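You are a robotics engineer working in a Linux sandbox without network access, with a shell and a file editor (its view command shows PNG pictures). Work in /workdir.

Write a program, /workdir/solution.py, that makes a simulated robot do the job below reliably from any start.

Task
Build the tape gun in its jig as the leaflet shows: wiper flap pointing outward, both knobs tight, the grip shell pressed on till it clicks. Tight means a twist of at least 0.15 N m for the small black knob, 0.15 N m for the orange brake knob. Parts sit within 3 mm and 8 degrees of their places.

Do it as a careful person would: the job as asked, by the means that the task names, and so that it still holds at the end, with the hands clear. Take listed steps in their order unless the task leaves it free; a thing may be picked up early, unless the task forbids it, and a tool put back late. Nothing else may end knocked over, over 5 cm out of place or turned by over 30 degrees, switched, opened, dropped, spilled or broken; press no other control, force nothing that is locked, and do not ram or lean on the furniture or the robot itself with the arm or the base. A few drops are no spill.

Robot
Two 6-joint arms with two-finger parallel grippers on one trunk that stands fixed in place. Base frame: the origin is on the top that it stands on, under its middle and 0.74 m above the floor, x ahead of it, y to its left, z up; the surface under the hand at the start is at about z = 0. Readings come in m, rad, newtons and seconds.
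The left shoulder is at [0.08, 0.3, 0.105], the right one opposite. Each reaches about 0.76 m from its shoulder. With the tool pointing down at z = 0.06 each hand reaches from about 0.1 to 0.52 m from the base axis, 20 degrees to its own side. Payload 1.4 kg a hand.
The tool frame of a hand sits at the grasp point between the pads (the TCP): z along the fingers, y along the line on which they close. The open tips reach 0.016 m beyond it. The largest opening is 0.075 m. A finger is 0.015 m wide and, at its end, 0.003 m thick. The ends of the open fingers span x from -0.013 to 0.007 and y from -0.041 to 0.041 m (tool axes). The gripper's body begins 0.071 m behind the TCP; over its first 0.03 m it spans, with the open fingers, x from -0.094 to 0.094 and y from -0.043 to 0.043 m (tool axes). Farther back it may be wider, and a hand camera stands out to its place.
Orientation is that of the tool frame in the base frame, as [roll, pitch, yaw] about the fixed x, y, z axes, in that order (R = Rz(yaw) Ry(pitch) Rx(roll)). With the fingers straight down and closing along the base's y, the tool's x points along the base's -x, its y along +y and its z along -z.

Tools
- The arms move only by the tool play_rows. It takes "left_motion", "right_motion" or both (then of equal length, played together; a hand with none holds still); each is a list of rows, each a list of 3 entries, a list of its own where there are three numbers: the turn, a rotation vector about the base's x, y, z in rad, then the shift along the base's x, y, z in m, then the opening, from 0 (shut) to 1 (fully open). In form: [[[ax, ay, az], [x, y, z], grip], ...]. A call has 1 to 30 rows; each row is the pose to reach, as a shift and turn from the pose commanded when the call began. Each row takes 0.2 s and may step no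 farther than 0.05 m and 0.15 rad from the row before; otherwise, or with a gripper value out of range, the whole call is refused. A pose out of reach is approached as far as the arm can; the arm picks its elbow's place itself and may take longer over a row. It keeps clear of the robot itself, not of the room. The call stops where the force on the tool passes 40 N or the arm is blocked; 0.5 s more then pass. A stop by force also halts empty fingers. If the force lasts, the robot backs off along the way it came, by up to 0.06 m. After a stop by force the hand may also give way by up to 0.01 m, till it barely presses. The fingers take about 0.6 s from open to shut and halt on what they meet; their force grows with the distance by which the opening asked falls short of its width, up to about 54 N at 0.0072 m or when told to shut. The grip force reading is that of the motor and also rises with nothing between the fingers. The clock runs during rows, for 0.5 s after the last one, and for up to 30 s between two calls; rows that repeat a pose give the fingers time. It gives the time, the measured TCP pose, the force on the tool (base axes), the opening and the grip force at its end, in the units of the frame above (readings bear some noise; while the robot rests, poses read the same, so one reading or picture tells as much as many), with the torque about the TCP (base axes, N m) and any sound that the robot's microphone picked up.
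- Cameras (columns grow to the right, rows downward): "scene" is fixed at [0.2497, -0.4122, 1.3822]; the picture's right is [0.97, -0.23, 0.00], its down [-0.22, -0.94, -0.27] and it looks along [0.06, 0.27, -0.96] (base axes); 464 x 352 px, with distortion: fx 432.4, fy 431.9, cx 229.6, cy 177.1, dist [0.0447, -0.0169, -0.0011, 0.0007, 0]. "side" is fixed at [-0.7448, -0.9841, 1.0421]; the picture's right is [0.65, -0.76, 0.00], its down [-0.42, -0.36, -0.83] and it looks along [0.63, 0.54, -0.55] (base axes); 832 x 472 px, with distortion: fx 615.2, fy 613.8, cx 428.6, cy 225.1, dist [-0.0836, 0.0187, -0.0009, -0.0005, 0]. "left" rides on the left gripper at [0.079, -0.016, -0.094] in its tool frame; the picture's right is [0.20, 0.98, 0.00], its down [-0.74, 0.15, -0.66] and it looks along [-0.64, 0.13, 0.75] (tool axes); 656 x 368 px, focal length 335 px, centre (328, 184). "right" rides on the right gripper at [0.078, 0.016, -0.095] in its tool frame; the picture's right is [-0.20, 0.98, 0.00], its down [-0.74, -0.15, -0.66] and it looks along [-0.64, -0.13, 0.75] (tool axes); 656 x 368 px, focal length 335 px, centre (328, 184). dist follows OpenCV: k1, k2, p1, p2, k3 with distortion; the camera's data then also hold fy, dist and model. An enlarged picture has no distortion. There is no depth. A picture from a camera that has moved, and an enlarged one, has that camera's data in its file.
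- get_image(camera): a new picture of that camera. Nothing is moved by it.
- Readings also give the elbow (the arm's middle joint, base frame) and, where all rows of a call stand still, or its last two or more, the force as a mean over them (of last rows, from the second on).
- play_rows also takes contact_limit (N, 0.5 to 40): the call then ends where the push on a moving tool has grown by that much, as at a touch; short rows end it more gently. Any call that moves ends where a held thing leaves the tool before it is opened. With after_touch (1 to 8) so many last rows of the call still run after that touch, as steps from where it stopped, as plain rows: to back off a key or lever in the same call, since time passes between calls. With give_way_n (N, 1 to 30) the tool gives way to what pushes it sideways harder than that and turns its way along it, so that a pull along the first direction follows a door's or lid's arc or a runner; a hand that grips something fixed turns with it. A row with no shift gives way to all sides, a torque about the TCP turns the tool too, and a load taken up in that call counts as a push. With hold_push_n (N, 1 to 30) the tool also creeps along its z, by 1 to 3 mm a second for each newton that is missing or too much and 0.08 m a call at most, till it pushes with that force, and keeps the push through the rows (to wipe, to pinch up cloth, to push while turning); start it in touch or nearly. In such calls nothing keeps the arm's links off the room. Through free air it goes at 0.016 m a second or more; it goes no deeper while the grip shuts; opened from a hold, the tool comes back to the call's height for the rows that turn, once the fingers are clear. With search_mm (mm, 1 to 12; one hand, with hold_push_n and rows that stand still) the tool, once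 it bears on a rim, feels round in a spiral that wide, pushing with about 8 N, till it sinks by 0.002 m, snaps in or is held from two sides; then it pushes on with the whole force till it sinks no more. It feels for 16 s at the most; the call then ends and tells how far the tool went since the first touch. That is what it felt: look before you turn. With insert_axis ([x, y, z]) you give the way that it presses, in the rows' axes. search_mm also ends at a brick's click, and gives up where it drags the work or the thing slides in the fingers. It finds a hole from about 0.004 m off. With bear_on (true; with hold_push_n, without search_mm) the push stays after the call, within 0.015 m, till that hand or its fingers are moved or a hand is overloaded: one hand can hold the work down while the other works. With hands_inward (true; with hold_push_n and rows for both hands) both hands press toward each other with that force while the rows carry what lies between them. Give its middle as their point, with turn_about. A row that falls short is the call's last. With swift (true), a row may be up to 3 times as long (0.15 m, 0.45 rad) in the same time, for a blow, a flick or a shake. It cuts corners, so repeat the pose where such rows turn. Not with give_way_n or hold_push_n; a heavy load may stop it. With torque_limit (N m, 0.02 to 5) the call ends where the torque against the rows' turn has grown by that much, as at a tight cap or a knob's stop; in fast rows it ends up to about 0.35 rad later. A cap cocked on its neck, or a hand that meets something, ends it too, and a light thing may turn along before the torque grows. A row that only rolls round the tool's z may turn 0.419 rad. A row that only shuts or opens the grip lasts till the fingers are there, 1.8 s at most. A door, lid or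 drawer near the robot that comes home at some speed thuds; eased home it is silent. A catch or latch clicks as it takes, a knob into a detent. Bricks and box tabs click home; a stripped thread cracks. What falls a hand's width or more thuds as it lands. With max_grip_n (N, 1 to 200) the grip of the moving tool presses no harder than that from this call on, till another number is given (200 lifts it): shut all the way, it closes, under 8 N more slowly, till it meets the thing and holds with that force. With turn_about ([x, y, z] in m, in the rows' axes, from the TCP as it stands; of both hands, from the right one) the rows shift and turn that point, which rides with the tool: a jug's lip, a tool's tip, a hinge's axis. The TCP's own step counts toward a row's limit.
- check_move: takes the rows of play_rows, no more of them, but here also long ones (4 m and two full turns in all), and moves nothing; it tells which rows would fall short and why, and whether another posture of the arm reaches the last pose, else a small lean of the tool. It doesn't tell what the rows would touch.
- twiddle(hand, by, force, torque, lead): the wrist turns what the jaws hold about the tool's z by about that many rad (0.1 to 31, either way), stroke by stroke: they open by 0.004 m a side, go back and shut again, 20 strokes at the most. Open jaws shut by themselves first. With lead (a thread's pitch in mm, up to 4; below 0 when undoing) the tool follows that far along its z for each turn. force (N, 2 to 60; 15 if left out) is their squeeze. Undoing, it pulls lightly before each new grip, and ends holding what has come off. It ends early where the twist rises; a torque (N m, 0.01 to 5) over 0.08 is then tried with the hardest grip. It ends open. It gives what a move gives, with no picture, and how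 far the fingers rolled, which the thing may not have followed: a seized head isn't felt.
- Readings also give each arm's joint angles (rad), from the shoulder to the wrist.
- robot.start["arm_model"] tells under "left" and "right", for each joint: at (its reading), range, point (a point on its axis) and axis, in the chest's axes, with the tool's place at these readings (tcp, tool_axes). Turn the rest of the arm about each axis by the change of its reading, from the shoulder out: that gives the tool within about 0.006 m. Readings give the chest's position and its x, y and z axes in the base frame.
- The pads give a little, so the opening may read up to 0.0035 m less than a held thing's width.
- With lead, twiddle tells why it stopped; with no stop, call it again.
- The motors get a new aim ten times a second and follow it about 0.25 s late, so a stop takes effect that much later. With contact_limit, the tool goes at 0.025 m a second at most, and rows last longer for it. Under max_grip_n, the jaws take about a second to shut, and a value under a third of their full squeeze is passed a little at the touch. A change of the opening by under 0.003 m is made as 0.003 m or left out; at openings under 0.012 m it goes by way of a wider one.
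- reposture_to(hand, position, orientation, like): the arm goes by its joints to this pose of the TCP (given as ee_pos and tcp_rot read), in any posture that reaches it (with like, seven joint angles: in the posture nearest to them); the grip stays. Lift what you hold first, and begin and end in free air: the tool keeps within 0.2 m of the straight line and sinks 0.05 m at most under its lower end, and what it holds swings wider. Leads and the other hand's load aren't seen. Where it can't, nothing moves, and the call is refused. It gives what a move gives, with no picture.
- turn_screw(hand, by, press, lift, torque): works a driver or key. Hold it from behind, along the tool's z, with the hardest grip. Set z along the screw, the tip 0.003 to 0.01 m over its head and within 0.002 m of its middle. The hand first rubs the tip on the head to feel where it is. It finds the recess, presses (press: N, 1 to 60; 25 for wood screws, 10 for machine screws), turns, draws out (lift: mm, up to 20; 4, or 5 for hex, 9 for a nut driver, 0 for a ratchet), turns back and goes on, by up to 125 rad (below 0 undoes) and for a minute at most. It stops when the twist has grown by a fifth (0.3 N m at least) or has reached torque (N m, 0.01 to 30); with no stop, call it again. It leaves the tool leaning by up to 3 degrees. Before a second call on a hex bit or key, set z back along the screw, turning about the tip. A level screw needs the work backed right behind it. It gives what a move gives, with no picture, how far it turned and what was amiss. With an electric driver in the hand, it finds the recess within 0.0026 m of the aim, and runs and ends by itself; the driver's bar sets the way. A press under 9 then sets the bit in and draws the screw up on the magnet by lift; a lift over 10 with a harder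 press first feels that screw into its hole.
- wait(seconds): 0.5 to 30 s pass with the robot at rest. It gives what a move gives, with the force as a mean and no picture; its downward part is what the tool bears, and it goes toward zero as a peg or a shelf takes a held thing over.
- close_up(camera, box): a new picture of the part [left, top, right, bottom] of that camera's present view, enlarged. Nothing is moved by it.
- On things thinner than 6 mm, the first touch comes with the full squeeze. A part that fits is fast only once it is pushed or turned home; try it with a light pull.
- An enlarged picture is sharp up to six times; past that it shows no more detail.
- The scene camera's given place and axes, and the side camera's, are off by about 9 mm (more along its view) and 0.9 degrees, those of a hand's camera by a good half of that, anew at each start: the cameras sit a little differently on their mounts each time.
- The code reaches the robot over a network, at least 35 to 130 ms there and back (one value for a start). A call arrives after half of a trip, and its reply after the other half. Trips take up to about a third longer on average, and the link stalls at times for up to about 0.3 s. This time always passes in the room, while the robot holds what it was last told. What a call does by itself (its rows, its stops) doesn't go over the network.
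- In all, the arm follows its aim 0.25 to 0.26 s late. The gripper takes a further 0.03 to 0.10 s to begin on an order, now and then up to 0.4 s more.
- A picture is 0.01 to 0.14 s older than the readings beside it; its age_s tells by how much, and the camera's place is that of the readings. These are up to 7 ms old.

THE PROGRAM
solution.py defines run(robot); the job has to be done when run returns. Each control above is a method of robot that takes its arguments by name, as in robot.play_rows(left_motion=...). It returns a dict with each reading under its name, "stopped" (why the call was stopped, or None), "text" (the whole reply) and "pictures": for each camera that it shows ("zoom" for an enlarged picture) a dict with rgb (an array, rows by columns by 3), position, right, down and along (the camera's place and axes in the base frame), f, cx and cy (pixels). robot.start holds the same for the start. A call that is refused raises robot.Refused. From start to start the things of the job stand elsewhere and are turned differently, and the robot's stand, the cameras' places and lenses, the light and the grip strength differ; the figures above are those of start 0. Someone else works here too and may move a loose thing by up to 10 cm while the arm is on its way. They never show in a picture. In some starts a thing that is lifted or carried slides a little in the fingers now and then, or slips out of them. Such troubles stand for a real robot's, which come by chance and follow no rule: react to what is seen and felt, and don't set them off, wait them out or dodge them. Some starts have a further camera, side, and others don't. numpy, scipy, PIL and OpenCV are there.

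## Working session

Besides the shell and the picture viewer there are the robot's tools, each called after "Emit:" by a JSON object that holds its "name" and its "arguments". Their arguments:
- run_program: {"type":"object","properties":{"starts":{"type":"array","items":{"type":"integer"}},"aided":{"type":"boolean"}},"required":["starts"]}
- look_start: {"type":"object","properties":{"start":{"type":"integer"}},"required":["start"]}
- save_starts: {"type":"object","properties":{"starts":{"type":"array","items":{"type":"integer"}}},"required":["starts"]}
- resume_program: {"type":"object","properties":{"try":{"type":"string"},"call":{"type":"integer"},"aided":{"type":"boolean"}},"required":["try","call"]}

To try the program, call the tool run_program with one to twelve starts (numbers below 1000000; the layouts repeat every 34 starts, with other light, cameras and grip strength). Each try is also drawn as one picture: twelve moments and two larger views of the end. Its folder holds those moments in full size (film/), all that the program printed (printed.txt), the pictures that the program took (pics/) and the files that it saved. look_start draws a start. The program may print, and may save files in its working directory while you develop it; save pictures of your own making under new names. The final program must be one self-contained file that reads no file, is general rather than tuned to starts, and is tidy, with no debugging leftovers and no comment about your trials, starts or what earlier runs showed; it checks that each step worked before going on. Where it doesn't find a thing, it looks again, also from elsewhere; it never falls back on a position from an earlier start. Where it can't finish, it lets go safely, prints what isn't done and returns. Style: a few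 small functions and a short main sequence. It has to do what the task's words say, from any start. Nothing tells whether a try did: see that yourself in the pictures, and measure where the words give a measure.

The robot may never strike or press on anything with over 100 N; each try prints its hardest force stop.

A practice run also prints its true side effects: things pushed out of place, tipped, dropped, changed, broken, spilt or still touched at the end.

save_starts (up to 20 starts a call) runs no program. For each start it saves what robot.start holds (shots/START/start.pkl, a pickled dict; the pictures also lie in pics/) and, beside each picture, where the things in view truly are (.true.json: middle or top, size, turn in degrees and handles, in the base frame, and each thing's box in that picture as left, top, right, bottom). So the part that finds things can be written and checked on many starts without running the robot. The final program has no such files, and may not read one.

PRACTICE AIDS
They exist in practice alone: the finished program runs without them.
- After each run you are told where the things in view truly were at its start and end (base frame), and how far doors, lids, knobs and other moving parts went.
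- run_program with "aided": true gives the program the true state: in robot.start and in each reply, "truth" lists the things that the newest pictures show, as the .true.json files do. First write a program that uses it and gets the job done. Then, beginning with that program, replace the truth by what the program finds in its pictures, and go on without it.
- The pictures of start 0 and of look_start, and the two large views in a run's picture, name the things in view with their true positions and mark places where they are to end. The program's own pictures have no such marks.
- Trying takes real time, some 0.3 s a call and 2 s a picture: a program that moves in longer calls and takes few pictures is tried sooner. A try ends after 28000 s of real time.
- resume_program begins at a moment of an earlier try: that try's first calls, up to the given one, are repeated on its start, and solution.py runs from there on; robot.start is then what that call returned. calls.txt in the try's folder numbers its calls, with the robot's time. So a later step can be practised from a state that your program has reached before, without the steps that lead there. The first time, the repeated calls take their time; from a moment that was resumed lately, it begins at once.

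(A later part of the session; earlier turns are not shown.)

```bash
cd /workdir && cat src/a_geometry.py src/b_shapes.py src/c_vision.py
```

```text
"""Builds the tape gun in its jig.

The scene camera finds the things. Each arm calibrates itself on the jig with its hand camera, and
each part is measured on the table and again in the fingers before it goes on its post.
Poses are 4 x 4 matrices in a world that is tied to the jig, with the table at z = 0.
"""
from collections import namedtuple
from itertools import product

import cv2
import numpy as np
from scipy.spatial import ConvexHull
from scipy.spatial.transform import Rotation


class Trouble(Exception):
    """A step went wrong and may be tried anew."""


# ---------------------------------------------------------------- geometry

def rot(vector):
    return cv2.Rodrigues(np.array(vector, float))[0]


def rotvec(R):
    v = np.array([R[2, 1] - R[1, 2], R[0, 2] - R[2, 0], R[1, 0] - R[0, 1]]) / 2
    sin, cos = np.linalg.norm(v), (np.trace(R) - 1) / 2
    return v * np.arctan2(sin, cos) / max(sin, 1e-12) if cos > -.9 else Rotation.from_matrix(R).as_rotvec()


def pose(R=np.eye(3), p=(0, 0, 0)):
    T = np.eye(4)
    T[:3, :3], T[:3, 3] = R, p
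    return T


def shift(x=0., y=0., z=0.):
    return pose(p=(x, y, z))


def turn(x=0., y=0., z=0.):
    return pose(rot((x, y, z)))


def inv(T):
    return pose(T[:3, :3].T, -T[:3, :3].T @ T[:3, 3])


def apply(T, points):
    return points @ T[:3, :3].T + T[:3, 3]


def twist(x):
    return pose(rot(x[3:]), x[:3])


def untwist(T):
    return np.concatenate([T[:3, 3], rotvec(T[:3, :3])])


def adjoint(T):
    R = T[:3, :3]
    return np.block([[R, np.cross(T[:3, 3], R.T).T], [np.zeros((3, 3)), R]])


def weights(*sigmas):
    return np.diag(1 / np.array(sigmas) ** 2)


def distance(A, B):
    return np.linalg.norm(A[:3, 3] - B[:3, 3])


def angle(A, B):
    return np.linalg.norm(rotvec(A[:3, :3].T @ B[:3, :3]))


def circle(x, y, r, n=24):
    a = np.arange(n) * 2 * np.pi / n
    return np.c_[x + r * np.cos(a), y + r * np.sin(a)]


def rect(x0, x1, y0, y1):
    return np.array([[x0, y0], [x1, y0], [x1, y1], [x0, y1]], float)


def at(outline, z):
    return np.c_[outline, np.full(len(outline), z)]


# ---------------------------------------------------------------- kinematics

SIDE = {'left': 1, 'right': -1}
DOWN = pose(np.diag([-1., 1, -1]))
PIVOTS = np.array([[0, 0, 0], [.02, 0, .105], [.02, 0, .369], [.265, 0, .429], [.265, 0, .355], [.265, 0, .355]])
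AXES = np.array([[0, 0, 1.], [0, 1, 0], [0, 1, 0], [0, 1, 0], [1, 0, 0], [0, 0, 1]])
LOWEST = np.array([-2.58, -1.535, -1.535, -3.106, -1.535, -2.059])
HIGHEST = np.array([2.58, 2.059, 1.483, -.035, 1.535, 2.059])
MOUNT = {'left': twist([.0778, -.0162, -.0949, -.5996, -.4877, 1.3037]),
         'right': twist([.0779, .016, -.0959, -.5149, -.6324, 1.6898])}


def foot(hand):
    return np.array([.06, .3 * SIDE[hand], 0])


def forward(hand, q):
    R, p = np.eye(3), foot(hand)
    for pivot, axis, a in zip(PIVOTS, AXES, q):
        turned = R @ rot(axis * a)
        R, p = turned, p + (R - turned) @ pivot
    return pose(R @ DOWN[:3, :3], p + R @ (.221, 0, .1888))


def inverse(hand, T):
    """The six joint angles for a tool pose, or None beyond the arm's length."""
    x, z = T[:3, 0], T[:3, 2]
    v = T[:3, 3] - .1662 * z - .044 * x - foot(hand) - (0, 0, .105)
    q1 = np.arctan2(v[1], v[0])
    back = rot((0, 0, -q1))
    v, x, z = back @ v, back @ x, back @ z
    q5, pitch = np.arcsin(min(1, max(-1, z[1]))), np.arctan2(-z[0], -z[2])
    r, h = v[0] - .02 + .074 * np.sin(pitch), v[2] + .074 * np.cos(pitch)
    a, b, d = .264, np.hypot(.245, .06), np.hypot(r, h)
    if not .05 < d < a + b - .006:
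        return None
    q2 = np.arctan2(r, h) - np.arccos((a * a + d * d - b * b) / (2 * a * d))
    q3 = np.pi - np.arccos((a * a + b * b - d * d) / (2 * a * b)) - np.arctan2(.245, .06)
    x = -(rot((0, pitch, 0)) @ rot((q5, 0, 0))).T @ x
    return np.array([q1, q2, q3, pitch - q2 - q3, q5, np.arctan2(x[1], x[0])])


def gravity(q):
    """The torques that the arm's weight puts on its joints."""
    wrist = -1.49 * np.sin(q[1] + q[2] + q[3])
    elbow = wrist + 4.48 * np.cos(q[1] + q[2]) + 1.3 * np.sin(q[1] + q[2])
    return np.array([0, elbow + 7.68 * np.sin(q[1]), elbow, wrist, 0, 0])


def aimed(p, yaw, tilt=0., lean=0.):
    """A tool pose that points down, tilted toward the direction yaw."""
    return pose(p=p) @ turn(z=yaw) @ turn(y=-tilt) @ turn(x=lean) @ DOWN


# ---------------------------------------------------------------- shapes

class Shape:
    """Convex solids, painted patches and the edges by which they are known. Built in mm, used in m."""

    def __init__(self, step=1.):
        self.step = step
        self.points, self.tangents, self.walls = np.zeros((0, 3)), np.zeros((0, 3)), np.zeros((0, 4))
        self.solids, self.planes, self.patches = [], [], []

    def edge(self, points, tangents):
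        self.points = np.vstack([self.points, points / 1000])
        self.tangents = np.vstack([self.tangents, np.broadcast_to(tangents, points.shape)])
        return self

    def line(self, *corners):
        for a, b in zip(np.array(corners, float), np.array(corners[1:], float)):
            length = np.linalg.norm(b - a)
            n = max(1, round(length / self.step))
            self.edge(a + np.outer((np.arange(n) + .5) / n, b - a), (b - a) / length)
        return self

    def loop(self, outline, z):
        return self.line(*at(outline, z), (*outline[0], z))

    def ring(self, x, y, r, z):
        u = circle(0, 0, 1, max(10, round(2 * np.pi * r / self.step)))
        return self.edge(at(u * r + (x, y), z), at(u @ [[0, 1], [-1, 0]], 0))

    def hull(self, corners):
        self.solids.append(np.array(corners, float) / 1000)
        self.planes.append(np.unique(ConvexHull(self.solids[-1]).equations.round(7), axis=0))
        return self

    def block(self, outline, z0, z1):
        return self.hull(np.r_[at(outline, z0), at(outline, z1)])

    def prism(self, outline, z0, z1):
        for x, y in outline:
            self.line((x, y, z0), (x, y, z1))
        return self.loop(outline, z0).loop(outline, z1).block(outline, z0, z1)

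    def cylinder(self, x, y, r, z0, z1, rims=()):
        n = max(1, round((z1 - z0) / self.step))
        self.walls = np.vstack([self.walls, [np.array([x, y, z0 + (z1 - z0) * (i + .5) / n, r]) / 1000 for i in range(n)]])
        for z in rims:
            self.ring(x, y, r, z)
        return self.block(circle(x, y, r, 16), z0, z1)

    def paint(self, outline, z, colour):
        self.patches.append((at(outline, z) / 1000, colour))
        return self

    def join(self, other):
        self.edge(other.points * 1000, other.tangents)
        self.walls = np.vstack([self.walls, other.walls])
        self.solids, self.planes, self.patches = self.solids + other.solids, self.planes + other.planes, self.patches + other.patches
        return self

    def edges(self, eye):
        """Edge points and their directions, with the outlines that round walls show to this eye."""
        v = eye[:2] - self.walls[:, :2]
        toward = np.arctan2(v[:, 1], v[:, 0])
        aside = np.arccos(np.minimum(self.walls[:, 3] / np.maximum(np.linalg.norm(v, axis=1), 1e-9), 1))
        sides = [self.walls[:, :3] + self.walls[:, 3:] * np.c_[np.cos(a), np.sin(a), 0 * a]
                 for a in (toward + aside, toward - aside)]
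        return np.vstack([self.points, *sides]), np.vstack([self.tangents, np.tile([0, 0, 1.], (2 * len(v), 1))])

    def hides(self, points, eye, grow=-.00025):
        hidden = np.zeros(len(points), bool)
        for planes in self.planes:
            near, far = points @ planes[:, :3].T + planes[:, 3] - grow, planes[:, :3] @ eye + planes[:, 3] - grow
            t = near / np.where(near == far, 1e-12, near - far)
            enter = np.where(near > 0, np.where(far > 0, 2, t), 0).max(1)
            hidden |= enter < np.where((near <= 0) & (far > 0), t, 1).min(1)
        return hidden

    def contains(self, points, grow=0.):
        return np.any([(points @ p[:, :3].T + p[:, 3]).max(1) < grow for p in self.planes], axis=0)

    def skin(self, spacing):
        """Points spread over the surface."""
        points = []
        for corners in self.solids:
            for triangle in corners[ConvexHull(corners).simplices]:
                n = int(np.ptp(triangle, axis=0).max() / spacing * 2) + 1
                points.append(np.array([(i, j, n - i - j) for i in range(n + 1) for j in range(n + 1 - i)]) / n @ triangle)
        points = np.vstack(points)
        first = np.unique(np.round(points / spacing), axis=0, return_index=True)[1]
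        return np.vstack([points[first], *self.solids])


def finger_shape(opening, sides=(-1, 1)):
    shape = Shape(1.5)
    sections = [(15, -7.5, 6.2, 2.6), (-14, -27.5, 6.6, 7.1), (-40, -47, 7, 17.5), (-68, -94, 8, 25)]
    outline = [(7, 17.45, -40), (6.5, 7.07, -13.8), (6.17, 2.31, 13.9), (5.16, -.13, 14), (-7, 0, 13.9), (-37, 0, -27)]
    for side in sides:
        shape.line(*[(x, side * (y + opening * 500), z) for x, y, z in outline])
        for pair in zip(sections, sections[1:]):
            shape.hull(np.vstack([at(rect(x0, x1, side * opening * 500, side * (y + opening * 500)), z) for z, x0, x1, y in pair]))
    return shape


def palm_shape(hand):
    y = -16 * SIDE[hand]
    camera = (105, -103), (98, -86), (83, -81), (62, -100), (83, -124), (98, -119)
    shape = Shape().block(rect(-94, 10, -50, 50), -215, -68).block(rect(0, 70, y - 12, y + 12), -125, -88)
    return shape.hull([(x, y + side, z) for x, z in camera for side in (-20, 20)])


def base_shape():
    shape = Shape(4.5).loop(rect(-93.4, 95.3, -115.4, 118.6), 11.5).block(rect(-93.4, 95.3, -115.4, 118.6), 0, 11.5)
    shape.step = 3.
    for x, y in (79.3, 62), (5.8, 105.6), (-39.2, 105.7), (.7, 6.6), (-44.2, 6.5), (-79.7, 58.2), (-79.5, 36.2):
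        shape.ring(x, y, 4.6, 16.9).block(circle(x, y, 4.6, 12), 11.5, 16.9)
    for x, y in rect(-84.2, 85.6, -106, 110):
        shape.ring(x, y, 3.2, 12.5)
    return shape


def frame_shape():
    plate = np.array([(74, 84), (74, 39), (56, 12), (-62, 12), (-74, 24), (-74, 90), (-64, 100), (58, 100)])
    shape = Shape(2.).loop(plate, 15).block(plate, 11.5, 15).paint(plate, 15, 'white').paint(rect(20, 52, -99, 16), 39, 'black')
    shape.cylinder(41, 66, 3.86, 15, 92, [15]).ring(41, 66, 3, 94)
    shape.cylinder(-26, 80, 5.86, 15, 66.9, [15, 66.9]).cylinder(-26, 80, 2.95, 66.9, 86.5).ring(-26, 80, 2, 88.3)
    shape.prism(rect(-62.8, -57.2, 77.2, 82.8), 15, 66.8)
    for x, y in (-54, 38), (-20, 26):
        shape.cylinder(x, y, 3.7, 15, 66.5, [15, 66.5]).cylinder(x, y, 2.3, 66.5, 74)
    shape.step = 3.
    shape.prism(rect(21.9, 49.8, -98.7, 4.8), 25.6, 39).prism(rect(18.9, 53, 4.8, 16.1), 11.5, 55.1)
    for y in -18, -78:
        shape.cylinder(36, y, 2.85, 39, 44.7, [39, 44.7])
    return shape.block(rect(20, 52, -100, 5), 11.5, 25)


def stand_shape():
    """The room that the leaflet and its stand take, from the middle of the leaflet's lower edge."""
    shape = Shape()
    for x in range(0, 134, 8):
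        shape.block(rect(x, 195, -210, 210), 0, min(265, 2 * x + 16))
    return shape


def roller_shape(r, chamfer):
    shape = Shape().cylinder(0, 0, r, chamfer, 50 - chamfer, [chamfer, 50 - chamfer]).ring(0, 0, 4.5 - chamfer / 2, 50 - chamfer)
    return (shape.ring(0, 0, r - chamfer, 50) if chamfer else shape).paint(circle(0, 0, 4.3), 50, 'any')


def wiper_shape():
    shape = Shape().prism(rect(-7.9, 7.9, -7.9, 7.9), 0, 50).prism(rect(-35.6, -7.9, -1.1, 1.1), 0, 50)
    return shape.loop(rect(-3.7, 3.7, -3.7, 3.7), 50).loop(rect(-3.7, 3.7, -3.7, 3.7), 0)


def cover_shape():
    shape = Shape().prism(rect(-28, 28, -38, 38), .3, 7.9)
    for x, y, r in (14, 26, 3.6), (20, -28, 3.06), (-14, -16, 3.06):
        shape.ring(x, y, r, 7.9)
    return shape


def hub_shape():
    shape = Shape().cylinder(0, 0, 27, .5, 2.6, [1, 2.5]).cylinder(0, 0, 18.2, 2.6, 50.6, [50.6])
    return shape.ring(0, 0, 16.9, 52).ring(0, 0, 4.47, 50.6).paint(circle(0, 0, 4.5), 52, 'any')


def roll_shape():
    shape = Shape().cylinder(0, 0, 29, .2, 47.5, [.2, 47.5]).ring(0, 0, 18.85, 48).ring(0, 0, 21.24, 48)
    return shape.paint(circle(0, 0, 21.2), 48, 'any')


def disc_shape():
    shape = Shape().cylinder(0, 0, 26, .3, 2.4, [2.3]).cylinder(0, 0, 10.96, 2.4, 12.3, [12.3])
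    return shape.ring(0, 0, 10.26, 13).ring(0, 0, 4.47, 12.4).paint(circle(0, 0, 4.5), 13, 'any')


def knob_shape(r, brass, bore):
    lobes = lambda less: circle(0, 0, 1, 48) * (r - less + .05 * r * np.cos(np.arange(48) * np.pi / 4))[:, None]
    shape = Shape(1.6).loop(lobes(.3), 5.3).loop(lobes(0), 14.75).loop(lobes(.95), 15.78).block(circle(0, 0, r * .95, 12), 5.3, 15)
    shape.step = .8
    shape.cylinder(0, 0, brass + .72, .4, 5.3, [.3]).ring(0, 0, brass, 16).ring(0, 0, bore + .72, 16).ring(0, 0, bore, 15.25)
    return shape.paint(circle(0, 0, brass), 16, 'brass').paint(circle(0, 0, bore + .4), 16, 'any')


def shell_shape():
    shape = Shape().loop(rect(-14.6, 14.6, -49.9, 49.9), .3).loop(rect(-14.8, 14.8, -49.7, 49.7), 13.3)
    shape.block(rect(-14.7, 14.7, -49.8, 49.8), 0, 13.5).block(rect(-12, 12, -47, 47), 13, 15.5)
    for y in range(-36, 37, 12):
        shape.loop(rect(-10, 10, y - 2, y + 2), 16.1).paint(rect(-10, 10, y - 2, y + 2), 16, 'green')
    return shape


BASE, FRAME, STAND = base_shape(), frame_shape(), stand_shape()
JIG = Shape().join(BASE).join(FRAME)
WRIST = Shape().block(rect(-94, 39, -32, 32), -203, -132).block(rect(-41, 39, -35, 35), -275, -200)
WRIST_SKIN = WRIST.skin(.02)
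FINGER = finger_shape(0, [1]).skin(.0045)
PALM = {hand: palm_shape(hand).skin(.011) for hand in SIDE}


def hand_points(hand, opening):
    finger = FINGER + (0, opening / 2, 0)
    return np.vstack([finger, finger * (1, -1, 1), PALM[hand]])


# ---------------------------------------------------------------- measuring by edges

class Photo:
    def __init__(self, picture):
        self.rgb, self.f = picture['rgb'], picture['f']
        self.centre = np.array([picture['cx'], picture['cy']]) - .5
        self.size = np.array(self.rgb.shape[1::-1])
        u, _, v = np.linalg.svd(np.array([picture['right'], picture['down'], picture['along']]).T)
        self.T = pose(u @ v, picture['position'])
        self.zoom = 1.
        smooth = cv2.GaussianBlur((self.rgb / np.float32(255)) ** .75 * 255, (0, 0), .7)
        gx, gy = (cv2.Scharr(smooth, cv2.CV_32F, *d) / 32 for d in ((1, 0), (0, 1)))
        self.slopes = np.dstack([(gx * gx - gy * gy).mean(2), (2 * gx * gy).mean(2)])

    def project(self, points):
        return points[..., :2] / np.maximum(points[..., 2:], 1e-3) * self.f + self.centre

    def outline(self, shape, T, covers=()):
        """The edge points in view of a shape at T in the camera: in the shape, in the picture, and their normals."""
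        eye = inv(T)[:3, 3]
        points, tangents = shape.edges(eye)
        seen = apply(T, points)
        uv = self.project(seen)
        ok = (seen[:, 2] > .02) & (uv > 2).all(1) & (uv < self.size - 3).all(1)
        ok[ok] = ~shape.hides(points[ok], eye)
        for cover, place, grow in covers:
            ok[ok] = ~cover.hides(apply(inv(place), seen[ok]), inv(place)[:3, 3], grow)
        if ok.any():  # Edges that fall together in the picture count once.
            cell = max(1.5, .0009 * self.f / np.median(seen[ok, 2]))
            ok = np.flatnonzero(ok)[np.unique(np.round(uv[ok] / cell) @ (1, 4096), return_index=True)[1]]
        along = self.project(seen[ok] + 1e-4 * tangents[ok] @ T[:3, :3].T) - uv[ok]
        return points[ok], uv[ok], along[:, ::-1] * (1, -1) / np.maximum(np.linalg.norm(along, axis=1, keepdims=True), 1e-9)

    def nearest_edges(self, uv, normals, reach):
        """How far along each normal the picture has an edge, and how sure that is."""
        steps = np.arange(-np.ceil(reach) - 1, np.ceil(reach) + 1.1, .5)
        g = cv2.remap(self.slopes, np.float32(uv[:, None] + steps[:, None] * normals[:, None]), None, cv2.INTER_LINEAR)
        nx, ny = normals[:, :1], normals[:, 1:]
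        g = np.sqrt(np.maximum(0, g[..., 0] * (nx * nx - ny * ny) + g[..., 1] * 2 * nx * ny))
        before, middle, after, steps = g[:, :-4], g[:, 2:-2], g[:, 4:], steps[2:-2]
        sure = ((middle >= g[:, 1:-3]) & (middle > g[:, 3:-1])) * middle ** 2 / (middle ** 2 + 16)
        best = np.arange(len(uv)), (sure * np.sqrt(middle) * np.exp(-1.5 * (steps / reach) ** 2)).argmax(1)
        a, b, c = before[best], middle[best], after[best]
        return steps[best[1]] + np.clip((a - c) / np.minimum(2 * (a - 2 * b + c), -1e-6), -.6, .6), sure[best]

    def jacobian(self, T, points, normals):
        seen = apply(T, points)
        g = np.c_[normals, -(normals * seen[:, :2]).sum(1) / seen[:, 2]] * self.f / seen[:, 2:] @ T[:3, :3]
        return np.c_[g, np.cross(points, g)]

    def slide(self, shape, T, span, covers=()):
        """Slides the outline over the picture by up to span pixels; gives the best score and pose."""
        _, uv, normals = self.outline(shape, T, covers)
        if len(uv) < 8:
            return 0., T
        bins = np.round(np.arctan2(normals[:, 1], normals[:, 0]) / np.pi * 8).astype(int) % 8
        width = 2 * span + 1
        total = np.zeros((width, width), np.float32)
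        for b in np.unique(bins):
            edges = np.maximum(0, self.slopes @ np.float32([np.cos(b * np.pi / 4), np.sin(b * np.pi / 4)]))
            edges = np.pad(cv2.GaussianBlur(edges / (edges + 60), (0, 0), 1.5), span, constant_values=.15)
            for u, v in uv[bins == b].round().astype(int):
                total += edges[v:v + width, u:u + width]
        best = np.array(np.unravel_index(total.argmax(), total.shape))[::-1] - span
        old, new = (np.r_[uv.mean(0) + d - self.centre, self.f] for d in (0, best))
        return total.max() / len(uv), pose(rot(np.cross(old, new) / np.linalg.norm(old) / np.linalg.norm(new))) @ T


Fit = namedtuple('Fit', 'T information share count')


def fit(photos, shape, T, trust, reaches, covers=(), prior=None):
    """Moves the shape's pose T in the camera till its edges lie on those of the photos."""
    prior = T if prior is None else prior
    for reach in reaches:
        rows = []
        for photo in photos:
            points, uv, normals = photo.outline(shape, T, covers)
            if len(uv):
                k = photo.zoom ** .5
                offsets, sure = photo.nearest_edges(uv, normals, reach * k)
                rows.append((photo.jacobian(T, points, normals) / k, offsets / k, sure))
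        if not rows:
            return Fit(T, np.zeros((6, 6)), 0., 0)
        J, offsets, sure = (np.concatenate(column) for column in zip(*rows))
        pull, step = trust @ untwist(inv(T) @ prior), np.zeros(6)
        for k in .6, .45, .3, .3:
            w = sure / (1 + ((offsets - J @ step) / (k * reach)) ** 2) ** 2 / max(1, reach / 2) ** 2
            information = J.T * w @ J
            step = np.linalg.solve(information + trust, J.T * w @ offsets + pull)
        T = T @ twist(step)
    return Fit(T, information, float(np.mean(sure * (abs(offsets - J @ step) < 1))), len(offsets))


WIDE, NARROW = (10, 8, 6, 5, 4, 3, 3, 2, 2), (3, 3, 2, 2, 1.5)


def best_fit(fits):
    """The fit that agrees best with the photo, where one with few edges in view counts for less."""
    most = max(found.count for found in fits) + 1
    return max(fits, key=lambda found: found.share * np.sqrt(found.count / most))


def polished(photo, shape, starts, trust, covers, guises):
    """The best fit from these starts and from others, scattered about the first of them and about the best so far."""
    attempt = lambda T: fit([photo], shape, photo.slide(shape, T, 24, covers)[1], trust, NARROW, covers)
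    found, random = best_fit([attempt(T) for T in starts]), np.random.default_rng(0)
    middle = shift(*np.vstack(shape.solids).mean(0))
    spread = np.linalg.cholesky(np.linalg.inv(adjoint(middle).T @ trust @ adjoint(middle) / 9 + weights(*[.002] * 3, *[.06] * 3)))
    for k in range(90):
        if k > 20 and found.share > .92 - .003 * k:
            break
        T = (starts[0], found.T, found.T @ guises[k // 3 % len(guises)])[k % 3]
        found = best_fit([found, attempt(T @ middle @ twist(spread @ random.normal(size=6)) @ inv(middle))])
    return found
```

```bash
cd /workdir && cat src/d_arm.py src/e_parts.py
```

```text
# ---------------------------------------------------------------- arms

JAWS = .075
SAG = np.array([0, .001, .005, .005, 0, 0])
# Camera mount, joint zeros, place of the foot and sag of three joints: how far each may be off.
SPREAD = np.array([.005] * 3 + [.008] * 3 + [.05] * 6 + [.02, .02, .008, .02, .02, .03] + [.001, .002, .002])
PLAY = np.diag([.0005] * 3 + [.002] * 3) ** 2
SHAKE = np.array([1, 1, -1, 1, -1, 1.])
Load = namedtuple('Load', 'part T width')


class Arm:
    """One arm, with a model of its errors that it learns from its views of the jig."""

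    def __init__(self, robot, hand):
        self.robot, self.hand = robot, hand
        self.errors, self.views, self.bias = np.zeros(len(SPREAD)), [], np.eye(4)
        self.seen_mount, self.mount_weight = MOUNT[hand], np.zeros((6, 6))
        self.grip, self.load, self.parked, self.heard = 1., None, False, ''
        self.read(robot.start)
        self.aim, self.rests = self.q, 0

    def read(self, reply):
        q, side = reply[self.hand + '_joint angles'], SIDE[self.hand]
        self.q = np.array([-side * q[0], q[1], q[3] - np.pi / 2, q[4] - np.pi / 2, side * (q[5] - np.pi / 2), side * q[6]])
        self.opening, self.force = reply[self.hand + '_opening'], np.array(reply[self.hand + '_force'])
        self.elbow = np.array(reply[self.hand + '_elbow'])
        self.heard += str(reply.get('heard', ''))
        note('   heard', reply['heard']) if reply.get('heard') else None  #DEV
        return reply

    def bend(self, q, errors):
        return errors[6:12] + (SAG + np.concatenate([[0], errors[18:], [0, 0]])) * gravity(q)

    def model(self, q, errors):
        return twist(errors[12:18]) @ forward(self.hand, q + self.bend(q, errors))

    def tool(self, q=None):
        """Where the tool truly is at these readings."""
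        return self.bias @ self.model(self.q if q is None else q, self.errors)

    def joints(self, T):
        """The readings at which the tool truly is at T, or None."""
        q = inverse(self.hand, inv(self.bias @ twist(self.errors[12:18])) @ T)
        return None if q is None else q - self.bend(q - self.errors[6:12], self.errors)

    def slack(self, T):
        """How far the joints stay from their limits at T; below zero out of reach."""
        q = self.joints(T)
        return -1. if q is None else min((q - LOWEST).min(), (HIGHEST - q).min())

    def mount(self):
        return MOUNT[self.hand] @ twist(self.errors[:6])

    def camera(self):
        return self.tool() @ self.mount()

    def fingers(self, grow=.0015):
        return finger_shape(self.opening + (.002 if self.load else 0)), inv(self.mount()), grow

    def wrist(self, T):
        """The frame of the link before the last joint, with the tool at T."""
        q = self.joints(T)
        return T @ shift(-.044) @ turn(z=0 if q is None else q[5])

    def placed(self, T, points):
        """Points of the hand, together with those of the wrist, with the tool at T."""
        return np.vstack([apply(T, points), apply(self.wrist(T), WRIST_SKIN)])

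    def body(self):
        """A rough shape of the whole arm."""
        T, shape = self.tool(), Shape()
        joints = foot(self.hand), foot(self.hand) + (0, 0, .105), self.elbow, (self.wrist(T) @ shift(z=-.24))[:3, 3]
        for ends in zip(joints, joints[1:]):
            shape.hull(np.vstack([at(circle(0, 0, 45, 8), z) + end * 1000 for z in (-30, 30) for end in ends]))
        for link, place in (palm_shape(self.hand), T), (finger_shape(self.opening), T), (WRIST, self.wrist(T)):
            for corners in link.solids:
                shape.hull(apply(place, corners) * 1000)
        return shape

    def photo(self):
        photo = Photo(self.robot.get_image(camera=self.hand)['pictures'][self.hand])
        q = inverse(self.hand, photo.T @ inv(MOUNT[self.hand]))
        self.q = self.q if q is None else q
        return photo

    def close_up(self, photo, points):
        """An enlarged photo of these points of the camera's frame."""
        uv = np.clip(photo.project(points), 0, photo.size - 1)
        half = min(.5, max(1 / 12, ((np.ptp(uv, axis=0) + 24) / photo.size).max() / 2)) * photo.size
        middle = np.clip((uv.min(0) + uv.max(0)) / 2, half, photo.size - half)
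        box = np.r_[middle - half, middle + half].round().astype(int).tolist()
        enlarged = Photo(self.robot.close_up(camera=self.hand, box=box)['pictures']['zoom'])
        enlarged.zoom = enlarged.f / photo.f
        return enlarged

    def misfit(self, errors, q, camera):
        mount = MOUNT[self.hand] @ twist(errors[:6])
        return untwist(inv(self.model(q, errors)) @ camera @ inv(mount))

    def learn(self, camera, doubt):
        """Takes in the true pose of the camera at the present readings; doubt is its covariance in the tool's frame."""
        self.views.append((self.q, camera, np.linalg.cholesky(np.linalg.inv(doubt + PLAY)).T))
        self.views = self.views[:12] + self.views[12:][-24:]

        def residuals(errors):
            mount = untwist(self.seen_mount @ inv(MOUNT[self.hand] @ twist(errors[:6])))
            return np.concatenate([errors / SPREAD, self.mount_weight @ mount] +
                                  [weight @ self.misfit(errors, q, seen) for q, seen, weight in self.views])

        for _ in range(3 if len(self.views) < 6 else 1):
            r = residuals(self.errors)
            J = np.array([residuals(self.errors + step) - r for step in np.eye(len(SPREAD)) * 1e-6]).T / 1e-6
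            self.errors = self.errors - np.linalg.lstsq(J, r, rcond=None)[0]
        rest = PLAY @ np.linalg.solve(doubt + PLAY, self.misfit(self.errors, self.q, camera))
        T = self.model(self.q, self.errors)
        self.bias = shift(*T[:3, :3] @ rest[:3])

    def play(self, path, opening=None, **options):
        """Runs through a list of joint angles, a row for each; gives the last reply."""
        self.grip = self.grip if opening is None else float(np.clip(opening / JAWS, 0, 1))
        for first in range(0, len(path), 30):
            start, rows = forward(self.hand, self.aim), []
            for q in path[first:first + 30]:
                T = forward(self.hand, q)
                rows.append([rotvec(T[:3, :3] @ start[:3, :3].T).tolist(), (T[:3, 3] - start[:3, 3]).tolist(), self.grip])
            try:
                reply = self.read(self.robot.play_rows(**{self.hand + '_motion': rows}, **options))
            except self.robot.Refused as refusal:
                raise Trouble('a move of the %s arm was refused: %s' % (self.hand, refusal))
            if 'out of reach' in reply['text']:
                reply['stopped'] = reply['stopped'] or 'out of reach'
            self.aim, self.rests = (self.q, 0) if reply['stopped'] else (q, self.rests)
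            note('   stopped:', reply['stopped']) if reply['stopped'] else None  #DEV
            if self.load and self.opening < self.load.width - .006:
                part, self.load = self.load.part, None
                raise Trouble('the %s slipped out of the fingers' % part.name)
            if reply['stopped']:
                break
        return reply

    def steps(self, a, b, pace=.03):
        """Joint angles from a to b, starting and ending gently."""
        poses = [forward(self.hand, a + (b - a) * t) for t in np.linspace(0, 1, 9)]
        n = int(8 * 1.3 * max(max(distance(A, B) / pace, angle(A, B) / .13) for A, B in zip(poses, poses[1:]))) + 1
        t = np.arange(1, n + 1) / n
        return list(a + np.outer(t - .25 * np.sin(2 * np.pi * t) / (2 * np.pi), b - a))

    def straight(self, T, pace=.01):
        """Joint angles along a straight line of the tool from the present aim to T."""
        start = self.tool(self.aim)
        x = untwist(inv(start) @ T)
        n = int(max(np.linalg.norm(x[:3]) / pace, np.linalg.norm(x[3:]) / .1)) + 1
        path = [self.joints(start @ twist(x * (i + 1) / n)) for i in range(n)]
        if any(q is None for q in path):
            raise Trouble('a move is out of reach')
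        return path

    def move(self, T, pace=.01, opening=None, **options):
        return self.play(self.straight(T, pace), opening, **options)

    def settle(self, T, size=.02, rows=24):
        """Goes to T with a fading shake, which keeps the joints' friction from holding the tool off its aim."""
        path = self.straight(T)
        path += [path[-1] + SHAKE * size * (1 - k / (rows - 1)) * (-1) ** k for k in range(rows)]
        reply = self.play(path)
        self.rests += 1
        self.aim = self.aim + (self.q - self.aim) / min(self.rests, 4)
        return reply

    def wiggle(self, T, radius, rows=30):
        """Goes to T while circling ever wider about the way, so that a hole finds its post."""
        line = self.straight(T, distance(self.tool(self.aim), T) / (rows * .4) + 1e-6)
        path = []
        for k in range(rows):
            fade = min(1, (rows - 1 - k) / 5)
            r = radius * min(1, .4 + k / rows) * fade
            q = self.joints(shift(r * np.cos(1.75 * k), r * np.sin(1.75 * k)) @ self.tool(line[min(k, len(line) - 1)]))
            path.append((line[-1] if q is None else q) + SHAKE * .012 * fade * (-1) ** k)
        return self.play(path)

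    def jaws(self, opening, **options):
        return self.play([self.aim] * 3, opening, **options)


# ---------------------------------------------------------------- parts and room

Grasp = namedtuple('Grasp', 'T width cost seats leans')
TILTS, STEEP = range(-20, 51, 10), (-50, 50)


def grasps(point, width, depth, tilts=TILTS, yaws=(0,), cost=0., seats=True, leans=(0,)):
    """Tool poses in a part's frame that hold point (mm) so deep beyond the TCP, tilted about the closing line.

    Those that do not seat the part only serve to lay it down anew. The hand may lean sideways
    by one of leans as it takes the part, which then rights itself between the pads."""
    return [Grasp(aimed(np.array(point) / 1000, np.radians(yaw), np.radians(tilt)) @ shift(z=-depth / 1000),
                  width / 1000, cost + min(abs(tilt - 5), 50) / 30, seats, np.radians(leans)) for yaw in yaws for tilt in tilts]


def spun(lies, count, whole=2 * np.pi):
    return [turn(z=whole * k / count) @ lie for lie in lies for k in range(count)]


class Part:
    def __init__(self, name, shape, colour, seat, top, turns, holds, flip=0, falls=(), guises=()):
        """In mm: its seat on the frame and the top of what it is slipped over. It looks alike in so many turns
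        about its z, and also upside down where flip gives its height. It may have fallen over by the rotations in falls,
        and it is easily mistaken for itself moved by one of guises."""
        self.name, self.shape, self.colour, self.holds = name, shape, colour, holds
        self.seat, self.rise = shift(*np.array(seat) / 1000), (top - seat[2]) / 1000
        self.round = turns > 6
        self.flips = [np.eye(4)] + [shift(z=flip / 1000) @ turn(x=np.pi)] * bool(flip)
        self.turns = [over @ turn(z=2 * np.pi * k / turns) for over in self.flips[:1 + self.round] for k in range(turns)]
        self.skin = shape.skin(.005)
        self.guises = [np.eye(4), *guises]
        self.lies = spun([np.eye(4)], 1 if turns > 2 else 30 // turns, 2 * np.pi / turns)
        for fall in falls:
            fallen = turn(*np.radians(fall))
            self.lies += spun([shift(z=-apply(fallen, self.skin)[:, 2].min()) @ fallen], 24)
        self.perch = {'black knob': .006, 'orange knob': .0065, 'grip shell': .001}.get(name, 0.)
        self.T, self.origin, self.seated, self.missed_at = None, None, False, []

    def middle(self):
        return apply(self.T, self.skin.mean(0))


def round_grasps(width, *heights):
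    upright = [grasp for k, z in enumerate(heights) for grasp in grasps((0, 0, z), width, 3, cost=.4 * k)]
    far = grasps((0, 0, 43), width, 10, (55, 60), cost=2, seats=False)
    fallen = grasps((0, 0, 37), width, 10, STEEP, seats=False) + grasps((0, 0, 25), width, 10, (-90, 90), seats=False)
    return upright + far + fallen


def knob_grasps(width):
    return [grasp for tilt in TILTS for grasp in grasps((0, 0, 9.5 + abs(tilt) / 12), width, 9, (tilt,), (30,), max(0, tilt - 20) / 30)]


def tape_gun_parts():
    """The parts in the order of the leaflet."""
    wiper = grasps((0, 0, 26), 16, 3, yaws=(0, 180)) + grasps((0, 0, 38), 16, 3, yaws=(0, 180), cost=.5)
    wiper += grasps((-14, 0, 36), 44, 12, STEEP, (90, -90), seats=False)
    wiper += grasps((-14, 0, 25), 44, 12, (-110, -90, 90, 110), (90, -90), seats=False)
    wiper += grasps((0, 0, 37), 16, 10, STEEP, (0, 180), seats=False) + grasps((0, 0, 25), 16, 10, (-90, 90), (0, 180), seats=False)
    wiper += [g._replace(T=shift(z=.025) @ turn(x=side * np.pi / 2) @ g.T)
              for side in (1, -1) for g in grasps((0, 0, 0), 50, 10, (-20, 0, 20), (0, 180), seats=False)]
    shell = [grasp for y in (0, 22, -22) for grasp in grasps((0, y, 9), 29, 9, yaws=(90,), cost=abs(y) / 20, leans=(0, 12, -12))]
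    side, lobes = [(90, 0, 0)], [turn(z=np.radians(a)) for a in (30, 15, 45)]
    leaning = [turn(x=.17), turn(x=-.17), turn(z=.2), turn(z=-.2)]
    either_way = [turn(z=np.pi)] + leaning + [turn(z=np.pi) @ lean for lean in leaning]
    return [
        Part('pressure roller', roller_shape(15, 0), 'black', (-54, 38, 15), 76, 36, round_grasps(30, 28, 38), 50, side),
        Part('guide roller', roller_shape(7.5, .7), 'brass', (-20, 26, 15), 76, 36, round_grasps(15, 28, 38), 50, side),
        Part('wiper', wiper_shape(), 'red', (-60, 80, 15), 67, 1, wiper, 50, side + [(0, 90, 0)], leaning[::-1]),
        Part('cover', cover_shape(), 'green', (-40, 54, 67), 89, 1, grasps((0, 0, 5), 56, 11.5, yaws=(90, -90)), guises=either_way),
        Part('black knob', knob_shape(11.45, 6.7, 3.32), 'black', (-26, 80, 75), 89, 6, knob_grasps(22), guises=lobes),
        Part('hub', hub_shape(), 'green', (41, 66, 15), 94, 36, round_grasps(36.5, 31), 0, [(100, 0, 0)]),
        Part('tape roll', roll_shape(), 'brass', (41, 66, 18.5), 94, 36, round_grasps(58, 29), 48, side),
        Part('retaining disc', disc_shape(), 'white', (41, 66, 67), 94, 36, grasps((0, 0, 9), 22, 10.5)),
        Part('orange knob', knob_shape(14.31, 7.7, 4.32), 'orange', (41, 66, 80), 94, 6, knob_grasps(28), guises=lobes),
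        Part('grip shell', shell_shape(), 'black', (36, -48, 40), 46, 2, shell, guises=[shift(y=.012), shift(y=-.012)]),
    ]


REST = Shape().block(rect(-87, 117, 190, 258), 0, 8).block(rect(42, 49, 205, 243), 8, 16).block(rect(89, 96, 205, 243), 8, 16)
REST.block(circle(-59, 224, 4, 8), 8, 30).block(circle(-8, 224, 4, 8), 8, 30)
WALL = Shape().block(rect(460, 520, -1000, 1000), 0, 220)
ROBOT = Shape().block(circle(0, 0, 55), 0, 60).block(circle(0, 0, 50), 0, 125)
for level in range(100, 600, 25):
    ROBOT.block(circle(36 - .36 * level, 0, 22, 12), level, level + 25)
for side in SIDE.values():
    ROBOT.block(circle(60, 300 * side, 60), 0, 170).block(rect(20, 100, 300 * side - 105, 300 * side + 105), 0, 12)


class Relief:
    """A height map of all that stands on the table."""
    CELL, CORNER, MARGINS = .0015, np.array([-.45, -.9]), (.0015, .004, .008, .015)

    def __init__(self, things):
        heights = np.zeros((1200, 1000), np.float32)
        solids = [apply(T, corners) for shape, T in things for corners in shape.solids]
        for corners in sorted(solids, key=lambda c: c[:, 2].max()):
            outline = cv2.convexHull(np.int32((corners[:, :2] - self.CORNER) / self.CELL * 16))
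            cv2.fillConvexPoly(heights, outline, float(corners[:, 2].max()), shift=4)
        self.maps = []
        for margin in self.MARGINS:
            disc = cv2.getStructuringElement(cv2.MORPH_ELLIPSE, (2 * int(margin / self.CELL - .4) + 1,) * 2)
            grown = cv2.dilate(heights, disc)
            self.maps.append(np.where(grown > 0, grown + margin, 0))

    def room(self, points):
        """How many of the growing margins these points keep; 0 where they would touch something."""
        u, v = np.clip((points[:, :2] - self.CORNER) / self.CELL + .5, 0, (999, 1199)).astype(int).T
        for level, heights in enumerate(self.maps):
            if (points[:, 2] < heights[v, u]).any():
                return level
        return len(self.maps)
```

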